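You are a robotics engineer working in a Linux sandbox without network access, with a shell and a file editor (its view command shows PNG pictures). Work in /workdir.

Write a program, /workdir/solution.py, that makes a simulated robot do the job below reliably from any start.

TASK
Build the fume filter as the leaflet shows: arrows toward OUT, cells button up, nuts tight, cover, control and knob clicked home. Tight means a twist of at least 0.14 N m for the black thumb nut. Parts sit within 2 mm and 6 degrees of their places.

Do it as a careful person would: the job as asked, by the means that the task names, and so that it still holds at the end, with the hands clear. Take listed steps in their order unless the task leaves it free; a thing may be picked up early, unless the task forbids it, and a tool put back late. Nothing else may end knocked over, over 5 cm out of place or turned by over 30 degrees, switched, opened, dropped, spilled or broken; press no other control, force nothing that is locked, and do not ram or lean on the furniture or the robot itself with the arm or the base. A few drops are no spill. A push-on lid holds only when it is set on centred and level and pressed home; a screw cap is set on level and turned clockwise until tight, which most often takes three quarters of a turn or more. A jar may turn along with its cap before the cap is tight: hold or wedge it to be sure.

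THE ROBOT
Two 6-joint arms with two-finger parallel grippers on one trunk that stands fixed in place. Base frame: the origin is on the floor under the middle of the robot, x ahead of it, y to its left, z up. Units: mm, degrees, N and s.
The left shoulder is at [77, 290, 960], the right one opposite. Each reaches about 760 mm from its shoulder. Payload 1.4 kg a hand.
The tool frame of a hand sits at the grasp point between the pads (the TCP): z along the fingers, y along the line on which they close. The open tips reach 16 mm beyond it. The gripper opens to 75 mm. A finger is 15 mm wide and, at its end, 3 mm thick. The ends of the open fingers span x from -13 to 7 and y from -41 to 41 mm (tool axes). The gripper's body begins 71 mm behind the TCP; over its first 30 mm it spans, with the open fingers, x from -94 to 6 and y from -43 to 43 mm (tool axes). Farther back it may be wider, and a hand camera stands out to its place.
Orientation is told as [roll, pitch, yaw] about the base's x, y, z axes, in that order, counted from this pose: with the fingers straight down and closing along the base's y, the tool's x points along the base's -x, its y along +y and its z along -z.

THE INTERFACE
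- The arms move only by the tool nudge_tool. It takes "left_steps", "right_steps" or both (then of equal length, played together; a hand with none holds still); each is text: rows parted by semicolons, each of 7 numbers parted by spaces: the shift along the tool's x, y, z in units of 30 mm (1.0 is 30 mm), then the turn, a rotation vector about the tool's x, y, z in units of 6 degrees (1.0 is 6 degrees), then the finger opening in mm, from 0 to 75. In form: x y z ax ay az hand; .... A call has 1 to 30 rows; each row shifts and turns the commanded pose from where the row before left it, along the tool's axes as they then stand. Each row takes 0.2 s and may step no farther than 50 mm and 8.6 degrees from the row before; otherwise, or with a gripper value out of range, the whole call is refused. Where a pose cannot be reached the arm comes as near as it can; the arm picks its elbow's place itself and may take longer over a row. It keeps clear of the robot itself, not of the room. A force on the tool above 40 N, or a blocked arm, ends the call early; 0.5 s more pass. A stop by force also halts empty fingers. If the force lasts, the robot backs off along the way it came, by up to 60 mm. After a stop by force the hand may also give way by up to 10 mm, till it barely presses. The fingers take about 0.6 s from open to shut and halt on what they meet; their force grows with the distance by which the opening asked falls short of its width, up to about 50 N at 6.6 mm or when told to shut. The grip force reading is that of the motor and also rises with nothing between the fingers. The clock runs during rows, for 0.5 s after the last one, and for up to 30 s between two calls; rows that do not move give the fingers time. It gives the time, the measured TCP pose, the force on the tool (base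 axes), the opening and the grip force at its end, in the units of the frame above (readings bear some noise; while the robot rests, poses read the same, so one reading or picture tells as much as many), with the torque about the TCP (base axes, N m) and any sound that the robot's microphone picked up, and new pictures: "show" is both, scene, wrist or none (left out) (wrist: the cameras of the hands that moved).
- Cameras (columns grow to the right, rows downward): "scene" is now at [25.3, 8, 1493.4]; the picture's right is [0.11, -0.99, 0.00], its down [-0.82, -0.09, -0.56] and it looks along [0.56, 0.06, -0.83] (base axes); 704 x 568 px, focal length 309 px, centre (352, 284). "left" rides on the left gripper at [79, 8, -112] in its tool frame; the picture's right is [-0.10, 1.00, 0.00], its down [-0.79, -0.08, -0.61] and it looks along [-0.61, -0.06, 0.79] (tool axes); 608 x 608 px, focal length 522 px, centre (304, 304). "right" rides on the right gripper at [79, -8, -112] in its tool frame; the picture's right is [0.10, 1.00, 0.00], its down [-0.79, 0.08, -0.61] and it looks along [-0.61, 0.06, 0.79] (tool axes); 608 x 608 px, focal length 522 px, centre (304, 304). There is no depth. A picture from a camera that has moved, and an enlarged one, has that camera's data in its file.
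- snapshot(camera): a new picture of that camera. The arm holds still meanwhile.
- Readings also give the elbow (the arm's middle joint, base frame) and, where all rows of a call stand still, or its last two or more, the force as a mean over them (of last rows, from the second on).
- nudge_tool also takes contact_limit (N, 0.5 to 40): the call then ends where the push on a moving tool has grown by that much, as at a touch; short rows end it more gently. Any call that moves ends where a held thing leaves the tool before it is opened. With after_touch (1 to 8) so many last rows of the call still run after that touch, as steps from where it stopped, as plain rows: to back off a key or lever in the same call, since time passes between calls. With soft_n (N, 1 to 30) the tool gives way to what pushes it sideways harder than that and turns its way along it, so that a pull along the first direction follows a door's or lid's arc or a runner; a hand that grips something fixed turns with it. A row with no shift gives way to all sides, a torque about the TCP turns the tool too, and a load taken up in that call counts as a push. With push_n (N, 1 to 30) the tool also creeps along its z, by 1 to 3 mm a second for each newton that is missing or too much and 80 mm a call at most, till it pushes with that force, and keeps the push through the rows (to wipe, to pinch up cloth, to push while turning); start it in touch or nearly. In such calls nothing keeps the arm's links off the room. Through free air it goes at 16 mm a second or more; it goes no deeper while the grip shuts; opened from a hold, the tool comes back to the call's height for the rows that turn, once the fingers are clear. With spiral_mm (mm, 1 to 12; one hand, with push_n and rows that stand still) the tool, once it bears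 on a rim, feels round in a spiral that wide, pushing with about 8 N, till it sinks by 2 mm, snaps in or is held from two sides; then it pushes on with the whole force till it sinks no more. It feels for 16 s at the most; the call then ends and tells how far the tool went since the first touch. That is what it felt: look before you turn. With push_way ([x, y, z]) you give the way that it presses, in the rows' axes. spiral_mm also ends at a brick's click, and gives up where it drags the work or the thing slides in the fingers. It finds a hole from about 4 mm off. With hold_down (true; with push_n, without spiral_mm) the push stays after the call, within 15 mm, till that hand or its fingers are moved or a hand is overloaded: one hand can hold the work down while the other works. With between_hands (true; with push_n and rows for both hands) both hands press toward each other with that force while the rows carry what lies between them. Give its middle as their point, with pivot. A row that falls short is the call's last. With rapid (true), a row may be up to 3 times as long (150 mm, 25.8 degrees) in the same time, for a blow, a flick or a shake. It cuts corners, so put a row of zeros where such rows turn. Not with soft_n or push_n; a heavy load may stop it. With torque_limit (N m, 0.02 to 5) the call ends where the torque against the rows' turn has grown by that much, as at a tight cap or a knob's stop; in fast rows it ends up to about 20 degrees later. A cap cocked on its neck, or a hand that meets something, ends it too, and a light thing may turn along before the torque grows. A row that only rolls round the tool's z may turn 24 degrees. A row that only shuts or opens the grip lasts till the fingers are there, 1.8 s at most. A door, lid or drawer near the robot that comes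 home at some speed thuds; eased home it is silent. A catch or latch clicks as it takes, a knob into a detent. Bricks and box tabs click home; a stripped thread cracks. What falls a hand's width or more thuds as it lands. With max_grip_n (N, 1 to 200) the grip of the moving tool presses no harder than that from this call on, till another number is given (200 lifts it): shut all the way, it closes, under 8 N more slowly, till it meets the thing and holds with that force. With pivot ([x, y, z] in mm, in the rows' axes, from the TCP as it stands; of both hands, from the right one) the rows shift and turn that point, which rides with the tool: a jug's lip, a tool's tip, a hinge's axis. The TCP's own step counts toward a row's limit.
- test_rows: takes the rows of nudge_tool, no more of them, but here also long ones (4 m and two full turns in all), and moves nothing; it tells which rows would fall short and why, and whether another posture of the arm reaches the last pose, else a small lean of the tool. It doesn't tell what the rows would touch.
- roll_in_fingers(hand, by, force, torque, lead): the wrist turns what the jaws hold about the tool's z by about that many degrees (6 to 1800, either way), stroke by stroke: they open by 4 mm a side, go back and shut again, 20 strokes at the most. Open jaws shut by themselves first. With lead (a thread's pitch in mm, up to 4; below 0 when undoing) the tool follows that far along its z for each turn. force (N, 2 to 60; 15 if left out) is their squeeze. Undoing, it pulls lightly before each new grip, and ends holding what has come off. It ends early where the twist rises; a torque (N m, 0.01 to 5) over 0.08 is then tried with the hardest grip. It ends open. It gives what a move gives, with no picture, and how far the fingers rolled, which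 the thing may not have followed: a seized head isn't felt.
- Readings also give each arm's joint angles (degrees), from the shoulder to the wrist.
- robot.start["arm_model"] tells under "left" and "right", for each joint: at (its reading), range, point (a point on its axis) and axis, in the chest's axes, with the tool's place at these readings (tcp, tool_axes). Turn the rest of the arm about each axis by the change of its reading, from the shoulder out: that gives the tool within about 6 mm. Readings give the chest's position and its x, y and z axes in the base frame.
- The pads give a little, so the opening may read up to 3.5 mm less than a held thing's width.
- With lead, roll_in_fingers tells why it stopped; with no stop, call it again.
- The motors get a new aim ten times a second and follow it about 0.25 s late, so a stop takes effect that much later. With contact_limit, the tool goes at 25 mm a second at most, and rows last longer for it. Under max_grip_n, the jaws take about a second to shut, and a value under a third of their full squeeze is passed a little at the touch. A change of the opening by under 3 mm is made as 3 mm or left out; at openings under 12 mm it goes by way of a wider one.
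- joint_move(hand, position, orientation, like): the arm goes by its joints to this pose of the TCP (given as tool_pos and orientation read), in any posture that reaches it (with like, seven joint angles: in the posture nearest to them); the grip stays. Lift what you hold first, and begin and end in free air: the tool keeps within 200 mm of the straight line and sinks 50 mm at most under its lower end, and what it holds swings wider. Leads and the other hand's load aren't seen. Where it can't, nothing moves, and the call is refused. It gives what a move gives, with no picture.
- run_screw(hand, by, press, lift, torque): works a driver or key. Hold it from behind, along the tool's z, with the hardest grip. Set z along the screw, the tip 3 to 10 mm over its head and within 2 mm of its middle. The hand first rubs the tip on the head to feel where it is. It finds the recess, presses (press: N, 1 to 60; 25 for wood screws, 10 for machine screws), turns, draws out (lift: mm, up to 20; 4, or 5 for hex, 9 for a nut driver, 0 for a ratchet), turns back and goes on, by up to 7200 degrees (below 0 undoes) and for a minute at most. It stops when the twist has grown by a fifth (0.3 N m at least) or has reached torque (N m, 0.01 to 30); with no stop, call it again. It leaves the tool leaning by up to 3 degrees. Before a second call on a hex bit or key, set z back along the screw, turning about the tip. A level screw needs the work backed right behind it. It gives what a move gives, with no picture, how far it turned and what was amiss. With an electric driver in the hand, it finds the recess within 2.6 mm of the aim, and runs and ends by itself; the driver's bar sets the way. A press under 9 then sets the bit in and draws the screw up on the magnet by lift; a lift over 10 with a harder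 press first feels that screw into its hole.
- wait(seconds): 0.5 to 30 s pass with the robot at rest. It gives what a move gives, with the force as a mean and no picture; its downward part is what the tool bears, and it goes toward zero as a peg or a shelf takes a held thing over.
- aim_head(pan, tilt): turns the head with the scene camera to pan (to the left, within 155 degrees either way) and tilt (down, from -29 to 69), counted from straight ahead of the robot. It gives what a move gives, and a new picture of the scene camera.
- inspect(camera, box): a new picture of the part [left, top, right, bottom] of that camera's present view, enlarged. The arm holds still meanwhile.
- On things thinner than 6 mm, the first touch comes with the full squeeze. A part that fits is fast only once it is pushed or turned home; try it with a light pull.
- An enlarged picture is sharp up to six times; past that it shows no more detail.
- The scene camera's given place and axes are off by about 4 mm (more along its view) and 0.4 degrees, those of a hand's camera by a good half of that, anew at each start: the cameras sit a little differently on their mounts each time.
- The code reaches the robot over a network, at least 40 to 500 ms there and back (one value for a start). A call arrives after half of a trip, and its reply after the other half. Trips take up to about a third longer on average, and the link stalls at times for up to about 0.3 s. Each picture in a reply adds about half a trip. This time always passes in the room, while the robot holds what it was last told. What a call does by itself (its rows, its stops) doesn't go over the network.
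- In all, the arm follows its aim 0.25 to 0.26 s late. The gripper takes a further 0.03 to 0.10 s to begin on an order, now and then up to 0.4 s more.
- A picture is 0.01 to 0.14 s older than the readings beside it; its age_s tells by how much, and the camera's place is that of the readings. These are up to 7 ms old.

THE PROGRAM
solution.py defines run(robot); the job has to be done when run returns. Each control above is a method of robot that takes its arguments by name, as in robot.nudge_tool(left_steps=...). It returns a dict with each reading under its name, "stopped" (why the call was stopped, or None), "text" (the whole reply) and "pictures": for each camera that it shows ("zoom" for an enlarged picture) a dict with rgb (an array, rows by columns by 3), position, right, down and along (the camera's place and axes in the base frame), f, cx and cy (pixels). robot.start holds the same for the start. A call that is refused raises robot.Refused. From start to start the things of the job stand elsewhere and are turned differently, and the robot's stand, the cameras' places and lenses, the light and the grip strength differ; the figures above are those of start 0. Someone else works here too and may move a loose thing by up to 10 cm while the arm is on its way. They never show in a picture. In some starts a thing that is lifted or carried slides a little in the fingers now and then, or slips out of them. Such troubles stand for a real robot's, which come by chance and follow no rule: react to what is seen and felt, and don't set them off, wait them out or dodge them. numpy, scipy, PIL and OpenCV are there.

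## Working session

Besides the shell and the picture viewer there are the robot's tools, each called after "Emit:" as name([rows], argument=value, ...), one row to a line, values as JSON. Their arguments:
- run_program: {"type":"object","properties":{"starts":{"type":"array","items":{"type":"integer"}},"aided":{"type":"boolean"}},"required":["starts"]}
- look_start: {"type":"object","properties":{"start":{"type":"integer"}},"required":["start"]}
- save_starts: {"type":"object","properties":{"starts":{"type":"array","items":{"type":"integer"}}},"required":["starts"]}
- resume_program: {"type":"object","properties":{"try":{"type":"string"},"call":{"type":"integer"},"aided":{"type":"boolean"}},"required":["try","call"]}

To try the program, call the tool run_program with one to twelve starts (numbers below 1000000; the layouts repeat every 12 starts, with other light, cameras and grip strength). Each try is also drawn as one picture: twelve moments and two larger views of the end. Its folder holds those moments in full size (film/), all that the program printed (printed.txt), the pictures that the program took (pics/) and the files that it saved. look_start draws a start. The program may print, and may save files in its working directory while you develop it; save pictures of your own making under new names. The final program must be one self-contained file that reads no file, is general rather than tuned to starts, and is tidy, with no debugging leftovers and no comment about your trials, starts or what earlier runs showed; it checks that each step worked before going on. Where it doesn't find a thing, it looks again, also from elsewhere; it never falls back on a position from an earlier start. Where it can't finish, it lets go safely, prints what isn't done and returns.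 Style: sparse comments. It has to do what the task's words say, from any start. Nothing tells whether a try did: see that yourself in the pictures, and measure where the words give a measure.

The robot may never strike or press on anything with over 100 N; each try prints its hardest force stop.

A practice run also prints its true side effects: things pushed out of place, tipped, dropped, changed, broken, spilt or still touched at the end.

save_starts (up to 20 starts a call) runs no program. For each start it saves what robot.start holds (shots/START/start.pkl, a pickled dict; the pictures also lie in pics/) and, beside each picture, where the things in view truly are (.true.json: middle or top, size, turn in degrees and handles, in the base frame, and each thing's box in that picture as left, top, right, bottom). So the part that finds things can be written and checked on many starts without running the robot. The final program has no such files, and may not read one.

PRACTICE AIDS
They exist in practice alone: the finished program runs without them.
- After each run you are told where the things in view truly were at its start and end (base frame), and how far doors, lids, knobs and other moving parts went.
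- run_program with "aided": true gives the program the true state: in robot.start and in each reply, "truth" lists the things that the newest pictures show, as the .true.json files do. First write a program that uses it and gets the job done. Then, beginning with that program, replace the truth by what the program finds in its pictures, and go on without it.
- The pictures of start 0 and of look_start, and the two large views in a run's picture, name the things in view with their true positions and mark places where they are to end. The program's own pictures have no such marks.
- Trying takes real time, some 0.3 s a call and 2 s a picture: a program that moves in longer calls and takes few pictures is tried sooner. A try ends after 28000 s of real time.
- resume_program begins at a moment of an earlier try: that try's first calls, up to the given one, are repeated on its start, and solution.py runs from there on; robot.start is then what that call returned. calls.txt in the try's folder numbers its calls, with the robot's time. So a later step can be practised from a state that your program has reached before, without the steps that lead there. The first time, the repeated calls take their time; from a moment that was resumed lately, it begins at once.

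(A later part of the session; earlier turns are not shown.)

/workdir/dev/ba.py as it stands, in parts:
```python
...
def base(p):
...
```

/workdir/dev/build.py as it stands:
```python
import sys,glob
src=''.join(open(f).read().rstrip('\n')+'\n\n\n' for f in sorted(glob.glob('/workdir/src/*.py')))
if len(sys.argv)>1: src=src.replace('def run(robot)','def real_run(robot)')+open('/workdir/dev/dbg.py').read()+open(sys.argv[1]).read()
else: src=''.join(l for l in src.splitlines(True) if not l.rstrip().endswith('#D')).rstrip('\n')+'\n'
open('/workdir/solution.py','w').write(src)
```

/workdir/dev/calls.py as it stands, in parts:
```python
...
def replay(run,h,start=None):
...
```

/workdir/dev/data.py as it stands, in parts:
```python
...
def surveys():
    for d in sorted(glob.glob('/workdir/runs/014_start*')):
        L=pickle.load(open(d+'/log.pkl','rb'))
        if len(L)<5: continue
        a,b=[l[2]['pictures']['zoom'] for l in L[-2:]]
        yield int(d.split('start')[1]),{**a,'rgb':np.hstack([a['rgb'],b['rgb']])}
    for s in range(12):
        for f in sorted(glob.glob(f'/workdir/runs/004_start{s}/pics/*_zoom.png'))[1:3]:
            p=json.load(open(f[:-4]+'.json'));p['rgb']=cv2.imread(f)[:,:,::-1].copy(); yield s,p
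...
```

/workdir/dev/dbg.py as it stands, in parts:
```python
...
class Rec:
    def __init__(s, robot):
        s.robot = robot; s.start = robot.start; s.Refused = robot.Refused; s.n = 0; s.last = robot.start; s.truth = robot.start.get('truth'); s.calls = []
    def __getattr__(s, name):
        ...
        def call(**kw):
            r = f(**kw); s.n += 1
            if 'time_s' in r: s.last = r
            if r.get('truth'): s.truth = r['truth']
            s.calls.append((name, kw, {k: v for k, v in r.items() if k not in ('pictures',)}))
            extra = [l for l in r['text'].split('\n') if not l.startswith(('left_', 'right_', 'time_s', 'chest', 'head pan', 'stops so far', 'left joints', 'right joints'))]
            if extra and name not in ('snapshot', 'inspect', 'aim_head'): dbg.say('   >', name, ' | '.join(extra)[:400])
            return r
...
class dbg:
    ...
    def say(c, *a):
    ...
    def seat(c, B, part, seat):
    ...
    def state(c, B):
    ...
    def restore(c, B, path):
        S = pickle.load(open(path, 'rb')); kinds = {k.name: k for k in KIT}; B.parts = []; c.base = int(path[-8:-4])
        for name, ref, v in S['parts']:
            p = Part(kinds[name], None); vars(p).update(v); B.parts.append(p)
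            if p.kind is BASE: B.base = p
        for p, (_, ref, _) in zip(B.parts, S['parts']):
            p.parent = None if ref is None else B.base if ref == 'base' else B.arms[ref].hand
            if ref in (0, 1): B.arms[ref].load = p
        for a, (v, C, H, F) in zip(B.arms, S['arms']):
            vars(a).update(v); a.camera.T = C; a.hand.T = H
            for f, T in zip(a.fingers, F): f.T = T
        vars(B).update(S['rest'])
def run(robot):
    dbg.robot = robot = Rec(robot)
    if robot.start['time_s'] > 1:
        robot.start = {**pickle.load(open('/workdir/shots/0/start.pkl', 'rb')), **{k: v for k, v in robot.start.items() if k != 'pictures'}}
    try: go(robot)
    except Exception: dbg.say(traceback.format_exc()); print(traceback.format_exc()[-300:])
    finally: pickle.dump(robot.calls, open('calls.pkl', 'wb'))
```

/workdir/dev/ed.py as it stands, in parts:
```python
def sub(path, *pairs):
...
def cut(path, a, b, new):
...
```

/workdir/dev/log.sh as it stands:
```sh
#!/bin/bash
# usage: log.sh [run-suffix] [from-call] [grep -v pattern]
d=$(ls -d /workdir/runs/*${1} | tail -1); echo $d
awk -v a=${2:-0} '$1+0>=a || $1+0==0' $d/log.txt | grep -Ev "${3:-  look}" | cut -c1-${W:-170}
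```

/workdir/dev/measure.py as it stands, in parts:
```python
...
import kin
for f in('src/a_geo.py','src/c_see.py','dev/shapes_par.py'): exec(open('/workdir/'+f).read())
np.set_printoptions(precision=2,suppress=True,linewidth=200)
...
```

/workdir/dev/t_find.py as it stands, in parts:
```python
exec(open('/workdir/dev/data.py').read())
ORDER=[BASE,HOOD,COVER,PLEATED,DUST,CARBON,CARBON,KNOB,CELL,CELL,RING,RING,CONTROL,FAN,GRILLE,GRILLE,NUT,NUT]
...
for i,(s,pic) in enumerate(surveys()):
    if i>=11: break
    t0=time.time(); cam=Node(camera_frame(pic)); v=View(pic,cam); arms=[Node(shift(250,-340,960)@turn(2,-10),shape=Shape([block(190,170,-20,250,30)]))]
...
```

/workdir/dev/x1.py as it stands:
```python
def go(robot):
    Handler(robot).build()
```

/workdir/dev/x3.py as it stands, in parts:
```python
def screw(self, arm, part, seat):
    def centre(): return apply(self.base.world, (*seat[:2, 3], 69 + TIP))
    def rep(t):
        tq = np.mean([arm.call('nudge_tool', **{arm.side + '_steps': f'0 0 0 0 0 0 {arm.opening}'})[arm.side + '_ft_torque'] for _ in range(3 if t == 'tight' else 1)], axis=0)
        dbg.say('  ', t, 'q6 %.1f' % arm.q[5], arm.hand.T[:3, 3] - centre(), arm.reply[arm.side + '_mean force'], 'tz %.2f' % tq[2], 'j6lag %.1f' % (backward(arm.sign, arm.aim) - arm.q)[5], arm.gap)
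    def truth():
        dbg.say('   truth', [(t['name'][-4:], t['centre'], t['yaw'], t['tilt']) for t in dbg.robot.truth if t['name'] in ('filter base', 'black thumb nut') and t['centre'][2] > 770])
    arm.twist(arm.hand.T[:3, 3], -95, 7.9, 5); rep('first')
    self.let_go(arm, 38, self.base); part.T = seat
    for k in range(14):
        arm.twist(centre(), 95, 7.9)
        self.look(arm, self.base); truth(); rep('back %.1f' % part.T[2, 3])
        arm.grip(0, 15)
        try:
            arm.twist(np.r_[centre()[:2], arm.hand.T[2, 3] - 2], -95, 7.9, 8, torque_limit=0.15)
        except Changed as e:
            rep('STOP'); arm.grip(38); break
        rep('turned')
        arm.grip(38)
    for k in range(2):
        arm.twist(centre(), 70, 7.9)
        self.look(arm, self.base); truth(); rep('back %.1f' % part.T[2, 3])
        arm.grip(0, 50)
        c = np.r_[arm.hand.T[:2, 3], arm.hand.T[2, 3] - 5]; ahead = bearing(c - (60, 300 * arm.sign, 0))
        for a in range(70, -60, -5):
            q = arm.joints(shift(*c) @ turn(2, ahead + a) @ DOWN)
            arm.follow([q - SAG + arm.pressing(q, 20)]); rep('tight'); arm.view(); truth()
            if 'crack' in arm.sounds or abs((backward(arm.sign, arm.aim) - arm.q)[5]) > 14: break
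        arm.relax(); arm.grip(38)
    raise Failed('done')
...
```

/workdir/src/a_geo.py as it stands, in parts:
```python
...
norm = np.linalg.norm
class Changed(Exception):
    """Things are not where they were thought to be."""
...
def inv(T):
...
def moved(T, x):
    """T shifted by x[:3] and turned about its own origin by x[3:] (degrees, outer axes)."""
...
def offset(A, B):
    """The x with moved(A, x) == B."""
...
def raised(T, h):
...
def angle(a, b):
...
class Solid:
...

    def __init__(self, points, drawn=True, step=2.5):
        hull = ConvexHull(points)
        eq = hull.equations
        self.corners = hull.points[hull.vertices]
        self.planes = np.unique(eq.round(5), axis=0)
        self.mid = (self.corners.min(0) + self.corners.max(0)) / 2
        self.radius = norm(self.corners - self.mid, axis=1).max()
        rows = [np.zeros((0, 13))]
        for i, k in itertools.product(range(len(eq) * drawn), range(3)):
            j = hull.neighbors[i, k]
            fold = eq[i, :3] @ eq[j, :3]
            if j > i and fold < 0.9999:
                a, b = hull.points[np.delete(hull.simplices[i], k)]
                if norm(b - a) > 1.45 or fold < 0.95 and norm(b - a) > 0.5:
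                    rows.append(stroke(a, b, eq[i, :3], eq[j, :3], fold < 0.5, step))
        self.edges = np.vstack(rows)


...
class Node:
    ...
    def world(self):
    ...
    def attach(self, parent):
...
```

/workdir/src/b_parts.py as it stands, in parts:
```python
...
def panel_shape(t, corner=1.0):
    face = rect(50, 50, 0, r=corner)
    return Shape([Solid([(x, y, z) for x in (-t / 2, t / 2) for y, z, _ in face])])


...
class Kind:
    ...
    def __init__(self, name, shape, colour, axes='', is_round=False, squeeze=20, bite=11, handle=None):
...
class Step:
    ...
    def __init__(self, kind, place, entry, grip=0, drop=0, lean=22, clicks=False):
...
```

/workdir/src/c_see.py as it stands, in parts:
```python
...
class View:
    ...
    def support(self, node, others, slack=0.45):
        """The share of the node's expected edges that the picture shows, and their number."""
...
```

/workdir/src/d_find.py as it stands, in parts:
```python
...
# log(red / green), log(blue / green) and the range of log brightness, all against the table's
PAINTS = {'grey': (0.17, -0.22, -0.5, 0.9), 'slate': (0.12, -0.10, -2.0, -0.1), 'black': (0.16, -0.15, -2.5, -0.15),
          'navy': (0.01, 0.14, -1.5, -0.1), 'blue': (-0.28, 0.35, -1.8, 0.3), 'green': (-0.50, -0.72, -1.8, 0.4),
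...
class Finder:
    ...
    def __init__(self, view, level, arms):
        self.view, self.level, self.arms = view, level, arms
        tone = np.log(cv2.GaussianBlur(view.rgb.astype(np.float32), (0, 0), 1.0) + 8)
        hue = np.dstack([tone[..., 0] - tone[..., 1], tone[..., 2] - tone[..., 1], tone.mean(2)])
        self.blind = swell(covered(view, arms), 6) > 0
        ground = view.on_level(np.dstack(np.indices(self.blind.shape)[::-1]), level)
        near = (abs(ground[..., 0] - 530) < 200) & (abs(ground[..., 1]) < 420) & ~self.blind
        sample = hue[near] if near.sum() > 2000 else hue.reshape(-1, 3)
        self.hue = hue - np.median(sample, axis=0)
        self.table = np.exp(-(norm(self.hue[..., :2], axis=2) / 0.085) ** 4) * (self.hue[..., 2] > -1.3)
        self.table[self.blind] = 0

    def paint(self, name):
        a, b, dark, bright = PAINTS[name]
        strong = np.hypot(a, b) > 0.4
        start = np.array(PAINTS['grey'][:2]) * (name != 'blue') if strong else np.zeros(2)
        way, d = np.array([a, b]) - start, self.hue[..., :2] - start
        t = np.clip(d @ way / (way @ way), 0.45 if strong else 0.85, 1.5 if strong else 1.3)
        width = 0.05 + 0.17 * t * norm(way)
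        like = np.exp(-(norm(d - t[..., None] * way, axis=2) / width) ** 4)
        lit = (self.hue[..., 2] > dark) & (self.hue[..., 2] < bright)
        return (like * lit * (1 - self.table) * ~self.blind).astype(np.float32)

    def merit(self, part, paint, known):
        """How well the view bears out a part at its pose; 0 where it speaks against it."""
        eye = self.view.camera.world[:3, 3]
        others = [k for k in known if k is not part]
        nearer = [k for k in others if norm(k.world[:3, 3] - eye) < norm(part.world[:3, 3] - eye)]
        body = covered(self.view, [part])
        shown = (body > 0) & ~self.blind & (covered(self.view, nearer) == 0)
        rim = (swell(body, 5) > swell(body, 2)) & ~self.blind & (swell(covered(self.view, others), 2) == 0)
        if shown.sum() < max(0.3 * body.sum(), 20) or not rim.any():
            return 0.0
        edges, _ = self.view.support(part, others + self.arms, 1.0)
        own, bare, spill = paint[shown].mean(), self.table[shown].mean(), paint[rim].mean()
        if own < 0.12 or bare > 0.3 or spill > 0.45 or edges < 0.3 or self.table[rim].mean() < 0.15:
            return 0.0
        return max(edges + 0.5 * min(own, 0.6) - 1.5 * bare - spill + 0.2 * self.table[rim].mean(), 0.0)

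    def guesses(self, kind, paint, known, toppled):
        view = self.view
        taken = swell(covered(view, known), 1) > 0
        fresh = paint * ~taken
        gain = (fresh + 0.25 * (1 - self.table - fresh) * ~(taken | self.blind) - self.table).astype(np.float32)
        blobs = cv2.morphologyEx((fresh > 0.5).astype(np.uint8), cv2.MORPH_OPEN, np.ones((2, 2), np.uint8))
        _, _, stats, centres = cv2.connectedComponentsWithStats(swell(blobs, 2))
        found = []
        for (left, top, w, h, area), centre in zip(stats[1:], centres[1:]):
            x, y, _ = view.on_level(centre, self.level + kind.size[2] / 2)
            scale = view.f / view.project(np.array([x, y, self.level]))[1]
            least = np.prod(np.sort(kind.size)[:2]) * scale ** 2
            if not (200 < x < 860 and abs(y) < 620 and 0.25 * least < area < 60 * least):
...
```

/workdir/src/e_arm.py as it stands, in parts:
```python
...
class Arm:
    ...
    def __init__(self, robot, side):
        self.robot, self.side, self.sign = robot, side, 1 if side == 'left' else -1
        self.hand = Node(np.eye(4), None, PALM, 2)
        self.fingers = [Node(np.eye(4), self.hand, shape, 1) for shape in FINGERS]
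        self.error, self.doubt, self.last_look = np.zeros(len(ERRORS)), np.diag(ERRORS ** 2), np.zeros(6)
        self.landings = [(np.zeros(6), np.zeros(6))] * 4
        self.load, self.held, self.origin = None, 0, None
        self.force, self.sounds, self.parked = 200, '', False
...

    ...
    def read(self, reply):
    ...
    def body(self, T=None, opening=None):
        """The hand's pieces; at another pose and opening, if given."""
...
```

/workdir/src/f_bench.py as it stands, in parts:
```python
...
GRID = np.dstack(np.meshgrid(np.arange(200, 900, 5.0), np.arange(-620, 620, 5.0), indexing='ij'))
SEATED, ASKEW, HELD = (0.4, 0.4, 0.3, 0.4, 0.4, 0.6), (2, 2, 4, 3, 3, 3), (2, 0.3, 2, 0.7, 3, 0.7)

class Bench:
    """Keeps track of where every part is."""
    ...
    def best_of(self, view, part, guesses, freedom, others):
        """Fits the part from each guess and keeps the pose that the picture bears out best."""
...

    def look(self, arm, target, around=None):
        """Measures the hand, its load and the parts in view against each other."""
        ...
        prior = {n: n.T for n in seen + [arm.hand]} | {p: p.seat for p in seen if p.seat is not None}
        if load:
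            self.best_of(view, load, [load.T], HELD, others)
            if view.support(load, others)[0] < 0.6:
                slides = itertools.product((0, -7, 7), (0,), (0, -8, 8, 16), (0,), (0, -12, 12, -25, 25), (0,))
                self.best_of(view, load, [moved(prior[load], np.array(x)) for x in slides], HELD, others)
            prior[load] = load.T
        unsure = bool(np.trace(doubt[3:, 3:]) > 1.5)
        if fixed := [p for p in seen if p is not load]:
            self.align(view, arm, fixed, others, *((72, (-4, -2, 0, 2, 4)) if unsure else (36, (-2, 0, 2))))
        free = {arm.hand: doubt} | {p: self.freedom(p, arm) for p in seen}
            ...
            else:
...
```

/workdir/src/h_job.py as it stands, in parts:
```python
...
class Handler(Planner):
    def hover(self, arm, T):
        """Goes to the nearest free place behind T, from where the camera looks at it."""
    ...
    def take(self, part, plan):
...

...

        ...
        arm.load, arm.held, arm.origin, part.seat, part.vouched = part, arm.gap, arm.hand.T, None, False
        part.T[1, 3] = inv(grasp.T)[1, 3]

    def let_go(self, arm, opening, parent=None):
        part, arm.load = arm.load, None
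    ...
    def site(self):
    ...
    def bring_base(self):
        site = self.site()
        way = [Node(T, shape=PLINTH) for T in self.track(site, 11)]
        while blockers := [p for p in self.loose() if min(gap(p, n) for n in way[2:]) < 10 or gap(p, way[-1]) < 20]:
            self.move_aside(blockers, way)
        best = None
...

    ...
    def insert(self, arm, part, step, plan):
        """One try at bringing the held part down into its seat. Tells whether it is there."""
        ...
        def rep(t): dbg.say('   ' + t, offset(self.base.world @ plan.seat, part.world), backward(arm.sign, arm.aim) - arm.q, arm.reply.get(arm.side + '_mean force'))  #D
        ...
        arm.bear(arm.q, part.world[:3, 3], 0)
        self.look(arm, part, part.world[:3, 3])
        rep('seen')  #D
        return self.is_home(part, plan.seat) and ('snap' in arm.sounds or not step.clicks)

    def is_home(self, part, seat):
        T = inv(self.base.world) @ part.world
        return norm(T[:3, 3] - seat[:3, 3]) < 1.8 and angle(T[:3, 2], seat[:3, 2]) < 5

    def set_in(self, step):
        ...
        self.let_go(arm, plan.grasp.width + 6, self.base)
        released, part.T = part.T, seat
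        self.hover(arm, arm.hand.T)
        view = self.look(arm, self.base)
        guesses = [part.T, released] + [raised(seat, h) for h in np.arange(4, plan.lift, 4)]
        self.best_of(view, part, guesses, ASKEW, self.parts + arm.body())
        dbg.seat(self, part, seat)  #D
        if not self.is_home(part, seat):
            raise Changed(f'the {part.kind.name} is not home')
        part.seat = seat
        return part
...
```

```bash
cd /workdir && python - <<'E'
exec(open('dev/ed.py').read())
sub('dev/dbg.py',"s.calls = []","s.calls = []; s.shots = []",
"            if r.get('truth'): s.truth = r['truth']\n","""            if r.get('truth'): s.truth = r['truth']
            if r.get('pictures'): s.shots.append({c: {**p, 'rgb': cv2.imencode('.jpg', p['rgb'], [1, 97, cv2.IMWRITE_JPEG_SAMPLING_FACTOR, cv2.IMWRITE_JPEG_SAMPLING_FACTOR_444])[1]} for c, p in r['pictures'].items()})
""",
"        S = pickle.load(open(path, 'rb')); kinds","        S = pickle.load(open(path, 'rb')); S = S.get('S', S); kinds",
"def run(robot):","""def recorded(f, tag):
    def g(B, *a, **kw):
        S = dbg.state(B); n = dbg.robot.n + dbg.base; dbg.robot.shots = []
        args = [('arm', B.arms.index(x)) if x in B.arms else ('part', B.parts.index(x)) if x in B.parts else ('v', x) for x in [tuple(v) if isinstance(v, np.ndarray) and v.ndim == 1 else v.tolist() if isinstance(v, np.ndarray) else v for v in a]]
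        try: return f(B, *a, **kw)
        finally: pickle.dump(dict(S=S, args=args, kw=kw, shots=dbg.robot.shots, truth=dbg.robot.truth), open('%s_%04d.pkl' % (tag, n + 1 if tag == 'k' else dbg.robot.n + dbg.base), 'wb'))
    return g
def run(robot):
    Bench.look = recorded(Bench.look, 'k'); Bench.survey = recorded(Bench.survey, 'v')""")
# vision changes
sub('src/a_geo.py',"def __init__(self, points, drawn=True, step=2.5):","def __init__(self, points, crease=0.5, step=2.5):",
"range(len(eq) * drawn)","range(len(eq))","fold < 0.5, step","fold < crease, step")
sub('src/b_parts.py',"for y, z, _ in face])])","for y, z, _ in face], crease=0.75)])")
sub('src/d_find.py',"""        self.table[self.blind] = 0
""","""        self.table[self.blind] = 0
        self.bare = self.table * np.clip((self.hue[..., 2] + 0.7) / 0.4, 0.25, 1)
""","(like * lit * (1 - self.table) * ~self.blind)","(like * lit * (1 - self.bare) * ~self.blind)",
"self.table[shown].mean(), paint[rim]","self.bare[shown].mean(), paint[rim]",
"* ~(taken | self.blind) - self.table)","* ~(taken | self.blind) - self.bare)",
"'slate': (0.12, -0.10,","'slate': (0.10, -0.08,")
cut('src/f_bench.py',"        if load:\n            self.best_of(view, load, [load.T]","        unsure =","""        if load:
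            self.best_of(view, load, [arm.anchor], HELD, others)
            if view.support(load, others)[0] < 0.6:
                slides = itertools.product((0, -7, 7), (0,), (0, -8, 8, 16), (0,), (0, -12, 12, -25, 25), (0,))
                self.best_of(view, load, [moved(arm.anchor, np.array(x)) for x in slides], HELD, others)
            if norm(offset(arm.anchor, load.T)) > 4:
                arm.anchor = load.T
            prior[load] = arm.anchor
""")
sub('src/f_bench.py',"    def look(self, arm, target, around=None):",'''    def sits(self, view, part, seat, others):
        """Whether the picture shows the part down in its seat. The part is left as it is seen."""
        parent, found = part.parent, part.world
        part.attach(self.base)
        self.best_of(view, part, [raised(seat, h) for h in (0, 3, 6, 10, 15, 20)], GUIDED, others)
        share, miss = view.support(part, others)[0], offset(seat, part.T)
        dbg.say('   sits', share, miss)  #D
        if share < 0.4:
            self.best_of(view, part, [inv(self.base.world) @ found, part.T], ASKEW, others)
        part.attach(parent)
        return share >= 0.4 and norm(miss[:3]) < 1.8 and norm(miss[3:5]) < 4

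    def look(self, arm, target, around=None):''',
"SEATED, ASKEW, HELD = (0.4, 0.4, 0.3, 0.4, 0.4, 0.6), (2, 2, 4, 3, 3, 3), (2, 0.3, 2, 0.7, 3, 0.7)",
"""# how freely a fit may shift (mm) and turn (degrees) a part
SEATED, GUIDED = (0.4, 0.4, 0.3, 0.4, 0.4, 0.6), (0.15, 0.15, 3, 0.5, 0.5, 0.5)
ASKEW, HELD = (2, 2, 4, 3, 3, 3), (1.5, 0.3, 1.5, 0.7, 2.5, 0.7)""")
sub('src/e_arm.py',"self.load, self.held, self.origin = None, 0, None","self.load, self.held, self.origin, self.anchor = None, 0, None, None")
sub('src/h_job.py',"        part.T[1, 3] = inv(grasp.T)[1, 3]\n","        part.T[1, 3] = inv(grasp.T)[1, 3]\n        arm.anchor = part.T\n",
"""        self.look(arm, part, part.world[:3, 3])
        rep('seen')  #D
        return self.is_home(part, plan.seat) and ('snap' in arm.sounds or not step.clicks)

    def is_home(self, part, seat):
        T = inv(self.base.world) @ part.world
        return norm(T[:3, 3] - seat[:3, 3]) < 1.8 and angle(T[:3, 2], seat[:3, 2]) < 5
""","""        view = self.look(arm, part, part.world[:3, 3])
        rep('seen')  #D
        return self.sits(view, part, plan.seat, self.parts + arm.body()) and ('snap' in arm.sounds or not step.clicks)
""",
"""        released, part.T = part.T, seat
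        self.hover(arm, arm.hand.T)
        view = self.look(arm, self.base)
        guesses = [part.T, released] + [raised(seat, h) for h in np.arange(4, plan.lift, 4)]
        self.best_of(view, part, guesses, ASKEW, self.parts + arm.body())
        dbg.seat(self, part, seat)  #D
        if not self.is_home(part, seat):
            raise Changed(f'the {part.kind.name} is not home')
""","""        part.T = seat
        self.hover(arm, arm.hand.T)
        home = self.sits(self.look(arm, self.base), part, seat, self.parts + arm.body())
        dbg.seat(self, part, seat)  #D
        if not home:
            raise Changed(f'the {part.kind.name} is not home')
""",
"""        site = self.site()
        way =""","""        site = self.site()
        if norm(offset(self.base.T, site)) < 15:
            return
        way =""")
E
cat > dev/replay.py <<'E'
# exec this; B,args=load('runs/x/k_0108.pkl'); B.look(*args)
import sys,pickle,json,time,glob; sys.path.insert(0,'/workdir/dev')
for f in sorted(glob.glob('/workdir/src/*.py')): exec(open(f).read())
exec(open('/workdir/dev/dbg.py').read())
START=pickle.load(open('/workdir/shots/0/start.pkl','rb'))
class Fake:
    start=START; n=0; last={'time_s':0}; truth=None
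    def nxt(s,**k): return {'pictures':{c:{**p,'rgb':cv2.imdecode(p['rgb'],1)} for c,p in s.shots.pop(0).items()}}
    snapshot=inspect=aim_head=nxt
dbg.f=sys.stdout; OUT=[]; dbg.save=classmethod(lambda c,n,im: OUT.append(im))
def load(path):
    D=pickle.load(open(path,'rb')); R=Fake(); R.shots=list(D['shots']); R.truth=D['truth']; dbg.robot=R; B=Handler(R); dbg.restore(B,path)
    for a in B.arms: a.park=lambda *x: None
    return B,[B.arms[v] if t=='arm' else B.parts[v] if t=='part' else v if v is None else np.array(v) for t,v in D['args']]
def show(ims,h=600): cv2.imwrite('/tmp/m.jpg',np.hstack([cv2.resize(i,(i.shape[1]*h//i.shape[0],h)) for i in ims])[:,:,::-1])
E
python - <<'E'
import re
s=open('/workdir/dev/data.py').read()
s=s.replace("    for s in range(12):\n","""    def pic(f):
        p=json.load(open(f+'.json'));p['rgb']=cv2.imread(f+'.png')[:,:,::-1].copy(); return p
    for s in (0,3):
        a,b=[pic(f[:-4]) for f in sorted(glob.glob(f'/workdir/runs/031_start{s}/pics/*_zoom.png'))[:2]]
        yield s,{**a,'rgb':np.hstack([a['rgb'],b['rgb']])}
    for s in range(12):
""",1)
open('/workdir/dev/data.py','w').write(s)
E
sed -i 's/if i>=11: break/if i>=13: break/' dev/t_find.py; python dev/t_find.py
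```

```text
12 4.8s [ 0. -1. -0.] []
13 4.4s [ 2. -0.  0.] []
14 4.5s [2. 2. 0.] []
15 5.1s [-4.  8. -0.] []
16 5.3s [ 0.  7. -0.] []
17 4.7s [ 7.  6. -0.] []
18 4.2s [10.  1.  0.] ['thumb nut [121. 338.  -0.] 0 m0.56 up1']
19 6.3s [-8.  0. -0.] []
20 5.0s [10. -1.  0.] []
21 4.8s [-5.  0. -0.] []
23 4.9s [ 7. -4. -0.] []
0 4.6s [ 2. -5. -0.] ['grille [-1.  0.  0.] 4 m0.97 up1']
3 5.0s [-4.  2. -0.] []
```

```bash
cd /workdir
python dev/build.py dev/x1.py
```

```text
(no output)
```

Emit:
run_program(starts=[0,1,3], aided=true)

```text
start 0: the program ran to its end; ended at 7489 s after 5762 calls; force stops 0; side effects: none; picture: runs/034_start0/film.png
truly, at the start (base frame, mm): filter base middle [560.0, -7.0, 780.0], turned -68.0 degrees; filter grille middle [443.0, 383.0, 765.0], turned -81.0 degrees; dust filter middle [397.0, 202.0, 765.0], turned -67.0 degrees; pleated filter middle [569.0, 238.0, 765.0], turned -84.0 degrees; carbon cartridge middle [483.0, 264.0, 765.0], turned -98.0 degrees; carbon cartridge middle [561.0, 144.0, 765.0], turned -89.0 degrees; filter fan middle [566.0, 301.0, 765.0], turned -94.0 degrees; filter grille middle [691.0, 122.0, 765.0], turned -123.0 degrees; filter hood middle [627.0, -223.0, 764.0], turned -95.0 degrees; damper ring middle [512.0, -137.0, 744.0], turned -92.0 degrees; battery cell middle [508.0, 199.0, 758.0], turned -125.0 degrees; damper ring middle [515.0, -175.0, 744.0], turned -91.0 degrees; battery cell middle [376.0, 69.0, 758.0], turned -62.0 degrees; black thumb nut middle [442.0, -256.0, 747.0], turned -81.0 degrees; black thumb nut middle [557.0, -337.0, 747.0], turned -113.0 degrees; cell cover middle [431.0, -197.0, 752.0], turned -59.0 degrees
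truly, at the end (base frame, mm): filter base middle [425.0, -54.0, 780.0], turned -133.0 degrees; filter grille middle [473.0, -18.0, 771.0], turned -133.0 degrees; dust filter middle [462.0, -28.0, 771.0], turned -133.0 degrees; pleated filter middle [448.0, -44.0, 771.0], turned 47.0 degrees; carbon cartridge middle [432.0, -61.0, 771.0], turned -133.0 degrees; carbon cartridge middle [419.0, -75.0, 771.0], turned -133.0 degrees; filter fan middle [405.0, -90.0, 771.0], turned 47.0 degrees; filter grille middle [392.0, -105.0, 771.0], turned -133.0 degrees; filter hood middle [431.0, -61.0, 790.0], turned -133.0 degrees; damper ring middle [401.0, -32.0, 805.0], turned -81.0 degrees; battery cell middle [428.0, 18.0, 764.0], turned -29.0 degrees; battery cell middle [410.0, -1.0, 764.0], turned -54.0 degrees; black thumb nut middle [463.0, -89.0, 815.0], turned -137.0 degrees; black thumb nut middle [401.0, -33.0, 815.0], turned -153.0 degrees; cell cover middle [419.0, 9.0, 773.0], turned 48.0 degrees; speed control middle [361.0, -56.0, 761.0], turned -133.0 degrees

start 1: the program ran to its end; ended at 2494 s after 1666 calls; force stops 0; side effects: none; picture: runs/034_start1/film.png
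truly, at the start (base frame, mm): filter base middle [580.0, 36.0, 780.0], turned -77.0 degrees; filter grille middle [383.0, 222.0, 765.0], turned -60.0 degrees; dust filter middle [473.0, 168.0, 765.0], turned -123.0 degrees; pleated filter middle [589.0, 388.0, 765.0], turned -116.0 degrees; carbon cartridge middle [495.0, 252.0, 765.0], turned -62.0 degrees; carbon cartridge middle [585.0, 185.0, 765.0], turned -65.0 degrees; filter fan middle [539.0, 310.0, 765.0], turned -121.0 degrees; filter grille middle [728.0, 240.0, 765.0], turned -65.0 degrees; filter hood middle [634.0, -168.0, 764.0], turned -77.0 degrees; damper ring middle [520.0, -166.0, 744.0], turned -65.0 degrees; battery cell middle [380.0, 75.0, 758.0], turned -77.0 degrees; battery cell middle [466.0, 44.0, 758.0], turned -63.0 degrees; black thumb nut middle [636.0, -320.0, 747.0], turned -67.0 degrees; black thumb nut middle [585.0, -307.0, 747.0], turned -87.0 degrees; cell cover middle [405.0, -289.0, 752.0], turned -98.0 degrees; speed control middle [444.0, -193.0, 755.0], turned -119.0 degrees
truly, at the end (base frame, mm): filter base middle [483.0, -79.0, 780.0], turned -120.0 degrees; filter grille middle [522.0, -32.0, 771.0], turned -120.0 degrees; dust filter middle [514.0, -45.0, 771.0], turned -120.0 degrees; pleated filter middle [503.0, -64.0, 771.0], turned 60.0 degrees; carbon cartridge middle [482.0, -100.0, 771.0], turned -120.0 degrees; carbon cartridge middle [492.0, -84.0, 771.0], turned -120.0 degrees; filter grille middle [462.0, -135.0, 771.0], turned -120.0 degrees; filter hood middle [492.0, -83.0, 790.0], turned -120.0 degrees; damper ring middle [529.0, -105.0, 805.0], turned 30.0 degrees; battery cell middle [457.0, -30.0, 764.0], turned -61.0 degrees; damper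 ring middle [456.0, -63.0, 805.0], turned 99.0 degrees; battery cell middle [470.0, -8.0, 764.0], turned 4.0 degrees; black thumb nut middle [636.0, -320.0, 747.0], turned -67.0 degrees; black thumb nut middle [420.0, -208.0, 747.0], turned -95.0 degrees; cell cover middle [464.0, -19.0, 773.0], turned -120.0 degrees; speed control middle [421.0, -94.0, 761.0], turned 60.0 degrees
~^^^^^^^
  File "solution.py", line 1721, in go
    Handler(robot).build()
    ~~~~~~~~~~~~~~~~~~~~^^
  File "solution.py", line 1618, in build
    part = self.attempt(self.set_in, step)
  File "solution.py", line 1607, in attempt
    raise Failed('too many tries')
<run_path>.Failed: too many tries

start 3: the program ran to its end; ended at 1728 s after 884 calls; force stops 0; side effects: none; picture: runs/034_start3/film.png
truly, at the start (base frame, mm): filter base middle [559.0, 22.0, 780.0], turned -64.0 degrees; filter grille middle [530.0, 283.0, 765.0], turned -53.0 degrees; dust filter middle [396.0, 207.0, 765.0], turned -102.0 degrees; pleated filter middle [535.0, 356.0, 765.0], turned -61.0 degrees; carbon cartridge middle [422.0, 258.0, 765.0], turned -95.0 degrees; carbon cartridge middle [679.0, 191.0, 765.0], turned -82.0 degrees; filter fan middle [601.0, 259.0, 765.0], turned -109.0 degrees; filter grille middle [677.0, 147.0, 765.0], turned -93.0 degrees; filter hood middle [720.0, -197.0, 764.0], turned -88.0 degrees; damper ring middle [392.0, -28.0, 744.0], turned -102.0 degrees; battery cell middle [395.0, 90.0, 758.0], turned -117.0 degrees; damper ring middle [516.0, -122.0, 744.0], turned -72.0 degrees; battery cell middle [518.0, 213.0, 758.0], turned -92.0 degrees; black thumb nut middle [463.0, -362.0, 747.0], turned -62.0 degrees; cell cover middle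 [395.0, -299.0, 752.0], turned -47.0 degrees; speed control middle [386.0, -143.0, 755.0], turned -104.0 degrees
truly, at the end (base frame, mm): filter base middle [410.0, -346.0, 787.0], turned 107.0 degrees; filter grille middle [419.0, -405.0, 777.0], turned 107.0 degrees; dust filter middle [415.0, -391.0, 777.0], turned 107.0 degrees; pleated filter middle [408.0, -370.0, 777.0], turned -73.0 degrees; carbon cartridge middle [402.0, -348.0, 777.0], turned 107.0 degrees; carbon cartridge middle [396.0, -330.0, 777.0], turned 107.0 degrees; filter fan middle [390.0, -310.0, 777.0], turned -73.0 degrees; filter grille middle [385.0, -292.0, 777.0], turned 107.0 degrees; filter hood middle [720.0, -197.0, 764.0], turned -88.0 degrees; damper ring middle [427.0, -216.0, 744.0], turned -131.0 degrees; battery cell middle [465.0, -360.0, 777.0], turned -172.0 degrees; damper ring middle [518.0, -187.0, 744.0], turned -72.0 degrees; battery cell middle [473.0, -385.0, 777.0], turned -117.0 degrees; black thumb nut middle [572.0, -217.0, 747.0], turned -71.0 degrees; cell cover middle [468.0, -373.0, 786.0], turned -73.0 degrees; speed control middle [444.0, -290.0, 774.0], turned -73.0 degrees
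~^^^^^^^
  File "solution.py", line 1721, in go
    Handler(robot).build()
    ~~~~~~~~~~~~~~~~~~~~^^
  File "solution.py", line 1618, in build
    part = self.attempt(self.set_in, step)
  File "solution.py", line 1607, in attempt
    raise Failed('too many tries')
<run_path>.Failed: too many tries
```

```bash
cd /workdir && cat > dev/sum.sh <<'E'
#!/bin/bash
# usage: sum.sh runNNN [extra grep]   short log of every start of a run
for d in /workdir/runs/${1}_start*; do echo "== $(basename $d)"; grep -E "CHANGED|Failed|Error|aside|stage|SEAT|stall|missing \['|tight|${2:-zzzz}" $d/log.txt | sed 's/\.0,/,/g; s/\.0\]/]/g; s/  */ /g; s/; the commanded.*//; s/real .*//; s/SEAT \([a-z ]*\)\[[^]]*\]/S \1/' | cut -c1-${W:-125}; done
E
chmod +x dev/sum.sh; dev/sum.sh 032
```

```text
== 032_start*grep: /workdir/runs/032_start*/log.txt: No such file or directory
```

```bash
cd /workdir; ls runs | tail -8; dev/sum.sh 034 | awk '/^==/{n=0} {n++; if(n<75) print}' | grep -v stall | cut -c1-120
```

```text
028_start0
029_start0
030_start0
031_start0
031_start3
034_start0
034_start1
034_start3
== 034_start0
 16 16 aside speed control [417. -77.1 744.8] [ 440. -335. 744.8] right
 25 36 CHANGED the speed control is not where it was
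 33 47 aside speed control [445.4 -31.7 744.8] [ 440. -335. 744.8] right
 95 148 CHANGED the base is not where it was
 141 218 S grille  [-0.1 -0. -0.1 -0.2 -0.1 -0.2] true [-59.1 10.6 31. ] yaw 0.00 tilt 0 [746, 796] 
 141 218 stage grille [697.6 118.4 759.8] left 8.71 10.00 40.96
 341 614 CHANGED the hand does not come to its place
 398 699 S grille  [-0.2 -0. -0.3 -0.2 0.2 -0.4] true [59.8 9.2 31. ] yaw 0.00 tilt 0 [746, 796] 
 486 863 S dust filter  [-0.1 -0. -0.6 -0.2 -0.2 -0.3] true [-45.7 9.4 31. ] yaw 0.00 tilt 0 [746, 796] 
 486 863 stage pleated filter [574.8 234. 759.8] left 8.45 24.00 9.99
 548 985 S pleated filter  [-0.1 -0. -0. -0.4 -0.2 -0.3] true [-23. 10. 31.] yaw 180.00 tilt 0 [746, 796] 
 575 1026 S carbon cartridge  [-0.3 -0. 0. -0.3 0.1 0.2] true [ 0.3 9.9 31. ] yaw 0.00 tilt 0 [746, 796] 
 657 1178 S carbon cartridge  [ 0.2 -0. 0.6 -0.3 -0. -0.2] true [19.5 9.9 31. ] yaw 0.00 tilt 0 [746, 796] 
 657 1178 stage fan [571.1 299.4 759.8] left 7.83 20.00 9.97
 730 1318 CHANGED the hand does not come to its place
 801 1432 S fan  [-0. 0. 0. -0.3 0. -0.1] true [40.7 10.6 31. ] yaw 180.00 tilt 0 [746, 796] 
 838 1492 S cell  [-0. 0.4 0.4 -0.6 0.2 -0. ] true [-29.2 -46.4 24. ] yaw 77.00 tilt 0 [746, 781] 
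 884 1572 S cell  [ 0.2 0.2 -1.3 -0.2 0.1 -0. ] true [-54.7 -46.9 24. ] yaw 104.00 tilt 0 [746, 781] 
 920 1630 S cell cover  [-0.1 0.2 -0.5 0.2 -0. 0.5] true [-42.7 -46.6 33. ] yaw 180.00 tilt 0 [761, 785] 
 962 1694 S speed control  [ 0. 0.1 -0.4 -0.1 -0.5 -0.3] 
1009 1767 S hood  [-0.1 0.4 0.2 0.8 0.1 -0.1] true [-0.4 9.2 50. ] yaw 0.00 tilt 0 [767, 814] 
1069 1856 S damper ring  [ 0.1 0.3 -0. -0. 0. 0. ] true [-0.3 53.1 65. ] yaw 52.00 tilt 0 [801, 809] 
1102 1902 S damper ring  [ 0.2 0.1 -0.8 0. 0.1 -0. ] true [ 0.3 -32.6 65. ] yaw 44.00 tilt 0 [801, 809] 
1140 1957 S thumb nut  [-0.2 -0. 0.5 0.2 -0.1 0. ] true [-0.3 51.7 81. ] yaw 6.00 tilt 0 [814, 827] 
2336 3395 CHANGED the nut does not get tight
3492 4752 S thumb nut  [ 0.1 0.2 -0.6 -1.4 0.5 0.8] true [-0.2 52.6 75. ] yaw -7.00 tilt 0 [808, 821] 
3535 4813 S thumb nut  [ 0.1 -0.1 -0.2 0. 0. 0. ] true [ 0.2 -32. 81. ] yaw -7.00 tilt 0 [814, 827] 
4616 6130 CHANGED the nut does not get tight
5718 7411 S thumb nut  [-0.6 0.3 -0.9 -0.4 0.6 0.3] true [ 1. -31.9 75. ] yaw -20.00 tilt 0 [808, 821] 
5758 7480 S knob  [-0.1 0.1 0.8 0.2 0.2 -0. ] 
== 034_start1
 16 14 aside knob [410.5 -77. 745. ] [ 485. -320. 745.] right
 48 71 aside cell [468. 38.2 755. ] [410. 130. 755.] left
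 145 223 S grille  [-0.1 -0. 0.2 -0.3 -0.3 -0.1] true [-59.8 9.9 31. ] yaw 0.00 tilt 0 [746, 796] 
 145 223 aside carbon cartridge [587.5 179.9 763. ] [440. 325. 763.] left
 175 269 stage grille [731.1 235.4 763. ] left 8.82 10.00 53.02
 263 411 S grille  [ 0.1 -0. 0.4 -0.5 0.3 0.1] true [59.8 10.6 31. ] yaw 0.00 tilt 0 [746, 796] 
 294 456 S dust filter  [-0.1 -0. -0.6 -0.2 -0.3 0. ] true [-44.9 10.1 31. ] yaw 0.00 tilt 0 [746, 796] 
 294 456 stage pleated filter [590.2 382.4 763. ] left 8.87 24.00 20.04
 372 618 S pleated filter  [ 0.1 -0.1 -0.3 -0.2 0. 0.1] true [-22.3 9.3 31. ] yaw 180.00 tilt 0 [746, 796] 
 401 660 S carbon cartridge  [-0.2 -0.1 -0. -0.2 -0.1 0.4] true [ 1. 9.2 31. ] yaw 1.00 tilt 0 [746, 796] 
 429 700 S carbon cartridge  [-0.1 -0. 0.5 -0.3 0.2 -0. ] true [19.5 9.9 31. ] yaw 0.00 tilt 0 [746, 796] 
 429 700 stage fan [539.6 305.7 763. ] left 7.05 20.00 9.92
 525 883 S fan  [-0.1 -0. -0.1 -0.8 -0. -0.1] true [40.7 9.2 31. ] yaw 180.00 tilt 0 [746, 796] 
 568 959 S cell  [ 0. 0.3 0.3 -0.4 0.1 -0. ] true [-28.5 -47.1 24. ] yaw 55.00 tilt 0 [746, 781] 
 614 1033 S cell  [ 0.1 0.3 1. -0.5 -0.1 -0. ] true [-55.4 -46.2 24. ] yaw 129.00 tilt 0 [746, 781] 
 658 1103 S cell cover  [-0.1 0. -0.3 0.4 -0.2 0.1] true [-42. -47.4 33. ] yaw 0.00 tilt 0 [761, 785] 
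 718 1222 S speed control  [ 0.2 0. -1.1 0.1 0.3 -0. ] 
 763 1289 S hood  [-0.7 0.1 0.9 -1.6 0.1 0.1] true [-0.4 9.2 50. ] yaw 0.00 tilt 0 [767, 814] 
 793 1332 S damper ring  [-0. -0.4 -0.6 0. 0. 0. ] true [ 0.4 52.3 65. ] yaw 86.00 tilt 0 [801, 809] 
 842 1403 S damper ring  [ 0.1 0. -1.3 -0. 0. -0. ] true [ 1. -31.9 65. ] yaw 50.00 tilt 0 [801, 809] 
 954 1547 CHANGED the thumb nut does not go in
1059 1686 CHANGED the thumb nut does not go in
1113 1767 S thumb nut  [ 0.1 0.1 -2.2 -0.1 -0.2 0. ] true [ 0.1 51.4 81. ] yaw 64.00 tilt 0 [814, 827] 
1113 1767 CHANGED the thumb nut is not home
1241 1928 CHANGED the thumb nut does not go in
1355 2076 CHANGED the thumb nut does not go in
1412 2158 CHANGED the hand does not come to its place
1528 2309 CHANGED the hand does not come to its place
1646 2462 CHANGED the thumb nut does not go in
 raise Failed('too many tries')
<run_path>.Failed: too many tries
== 034_start3
 16 18 aside damper ring [390.5 -26.9 739.3] [ 425. -215. 739.3] right
 44 78 aside speed control [ 384.1 -141.9 745.3] [ 485. -260. 745.3] right
 70 125 aside damper ring [ 514.8 -120.4 739.3] [ 515. -185. 739.3] right
 175 326 S grille  [ 0.1 -0. -0.7 -0.2 -0.1 -0.1] true [-58.5 10.2 31. ] yaw 0.00 tilt 0 [746, 796] 
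 175 326 stage grille [675.5 150.3 760.3] left 5.95 10.00 44.99
 244 452 S grille  [-0.1 -0. -0.6 -0.3 0. -0.7] true [60.3 9.6 31. ] yaw -1.00 tilt 0 [746, 796] 
 275 505 S dust filter  [-0. -0. -0.3 -0.4 -0.2 -0.2] true [-44.4 10. 31. ] yaw 0.00 tilt 0 [746, 796] 
 275 505 stage pleated filter [531.1 359.6 760.3] left 6.54 24.00 9.98
 337 635 S pleated filter  [ 0. -0.1 0.2 -0.4 0. 0. ] true [-22.5 10.3 31. ] yaw 180.00 tilt 0 [746, 796] 
 372 699 S carbon cartridge  [ 0.1 -0. 0.6 -0.2 -0. 0.1] true [ 0.9 10.6 31. ] yaw 0.00 tilt 0 [746, 796] 
 372 699 stage carbon cartridge [676.9 194.7 760.3] left 6.14 15.00 45.01
 432 809 S carbon cartridge  [-0.2 -0. 0.7 -0.2 -0.4 -0.4] true [19.3 10.3 31. ] yaw 0.00 tilt 0 [746, 796] 
 432 809 stage fan [599.6 263.8 760.3] left 8.61 20.00 19.98
 496 943 S fan  [-0.1 -0. 0.4 -0.1 -0. 0.6] true [41.2 10.6 31. ] yaw 181.00 tilt 0 [746, 796] 
 537 1024 S cell  [ 0.2 0.2 -0.4 -0.1 0.5 0. ] true [-28.4 -46.9 24. ] yaw 81.00 tilt 0 [746, 781] 
 583 1115 S cell  [ 0.2 0.3 0.7 -0.3 0. -0. ] true [-55.3 -46.4 24. ] yaw 132.00 tilt 0 [746, 781] 
 630 1205 S cell cover  [-0.2 0.1 -0.2 0.2 -0.2 0.1] true [-41.8 -45.9 33. ] yaw 180.00 tilt 0 [761, 785] 
 729 1414 CHANGED the speed control does not go in
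 799 1565 CHANGED the base is not where it was
 819 1603 survey level 735.32 missing ['knob', 'thumb nut'] 
 822 1615 CHANGED the speed control is not where it was
 830 1624 survey level 735.32 missing ['knob', 'damper ring', 'thumb nut'] 
 833 1636 CHANGED the carbon cartridge is not where it was
 841 1645 survey level 735.32 missing ['knob', 'damper ring', 'thumb nut'] 
 844 1657 CHANGED the pleated filter is not where it was
 852 1666 survey level 735.32 missing ['knob', 'damper ring', 'thumb nut'] 
 855 1678 CHANGED the fan is not where it was
 863 1687 survey level 735.32 missing ['knob', 'damper ring', 'thumb nut'] 
 866 1698 CHANGED the carbon cartridge is not where it was
 873 1706 survey level 735.32 missing ['knob', 'damper ring', 'thumb nut'] 
 876 1718 CHANGED the grille is not where it was
 884 1726 survey level 735.32 missing ['knob', 'damper ring', 'thumb nut'] 
 raise Failed('too many tries')
<run_path>.Failed: too many tries
```

```bash
cd /workdir
grep -h "SEAT" runs/034_start0/log.txt | awk '{print $1,$2,$NF}' | tr '\n' ';'; echo; W=130 dev/log.sh 034_start0 1140 "  look|MARK|settle|landed" | sed 's/; the commanded.*//' | head -50
```

```text
141 218 159;398 699 582;486 863 729;548 985 838;575 1026 874;657 1178 1015;801 1432 1243;838 1492 1296;884 1572 1364;920 1630 1418;962 1694 1479;1009 1767 1547;1069 1856 1629;1102 1902 1678;1140 1957 1731;3492 4752 7325;3535 4813 7374;5718 7411 13339;5758 7480 13405;
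/workdir/runs/034_start0
1140  1957    sits 0.91 [-0.2 -0.   0.5  0.2 -0.1  0. ]
1140  1957 SEAT thumb nut [ 0.  52.  80.6] [-0.2 -0.   0.5  0.2 -0.1  0. ] true [-0.3 51.7 81. ] yaw 6.00 tilt 0 [814.0, 827.0] re
1153  1981    > nudge_tool stopped in row 13 (right hand): the torque grew by the amount asked
1153  1981   stop stopped in row 13 (right hand): the torque grew by the amount asked
1158  1986   wring 45.18 0 -42.01 20.70
1163  1992   wring 42.18 0.09 -40.51 20.70
1168  1998   wring 39.18 0.09 -37.80 20.80
1173  2004   wring 36.18 0.09 -35.11 20.80
1178  2009   wring 33.18 0.09 -32.31 20.80
1183  2015   wring 30.18 0.09 -29.35 20.80
1188  2021   wring 27.18 0.09 -26.42 20.70
1193  2026   wring 24.18 0.09 -23.65 20.70
1198  2032   wring 21.18 0.09 -21.07 20.80
1203  2038   wring 18.18 0.09 -18.22 20.80
1208  2043   wring 15.18 0.09 -15.42 20.80
1213  2049   wring 12.18 0.09 -12.94 20.80
1221  2061    > nudge_tool stopped in row 8 (right hand): the torque grew by the amount asked
1221  2061   stop stopped in row 8 (right hand): the torque grew by the amount asked
1226  2066   wring 84.88 0 -80.31 20.60
1231  2072   wring 81.88 0.08 -78.54 20.60
1236  2078   wring 78.88 0.08 -75.79 20.60
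1241  2084   wring 75.88 0.08 -72.44 20.60
1246  2089   wring 72.88 0.09 -69.82 20.60
1251  2095   wring 69.88 0.09 -67.04 20.60
1256  2100   wring 66.88 0.09 -64.31 20.60
1261  2106   wring 63.88 0.09 -60.97 20.60
1266  2112   wring 60.88 0.09 -58.41 20.70
1271  2118   wring 57.88 0.09 -55.57 20.70
1276  2123   wring 54.88 0.09 -52.73 20.70
1281  2129   wring 51.88 0.09 -50.03 20.70
1289  2139    > nudge_tool stopped in row 6 (right hand): the torque grew by the amount asked
1289  2139   stop stopped in row 6 (right hand): the torque grew by the amount asked
1294  2145   wring 90.65 0 -85.86 20.80
1299  2151   wring 87.65 0.08 -84.09 20.80
1304  2156   wring 84.65 0.08 -81.33 20.80
1309  2162   wring 81.65 0.10 -78.24 20.80
1314  2168   wring 78.65 0.10 -75.27 20.80
1319  2173   wring 75.65 0.10 -72.19 20.80
1324  2179   wring 72.65 0.10 -69.89 20.80
1329  2185   wring 69.65 0.10 -66.75 20.80
1334  2190   wring 66.65 0.10 -63.85 20.80
1339  2196   wring 63.65 0.10 -61.08 20.80
1344  2202   wring 60.65 0.10 -58.04 20.80
1349  2208   wring 57.65 0.10 -55.30 20.80
1357  2217    > nudge_tool stopped in row 5 (right hand): the torque grew by the amount asked
1357  2217   stop stopped in row 5 (right hand): the torque grew by the amount asked
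1362  2223   wring 93.32 0 -87.72 20.80
1367  2229   wring 90.32 0.07 -86.04 20.80
1372  2234   wring 87.32 0.07 -83.06 20.80
```

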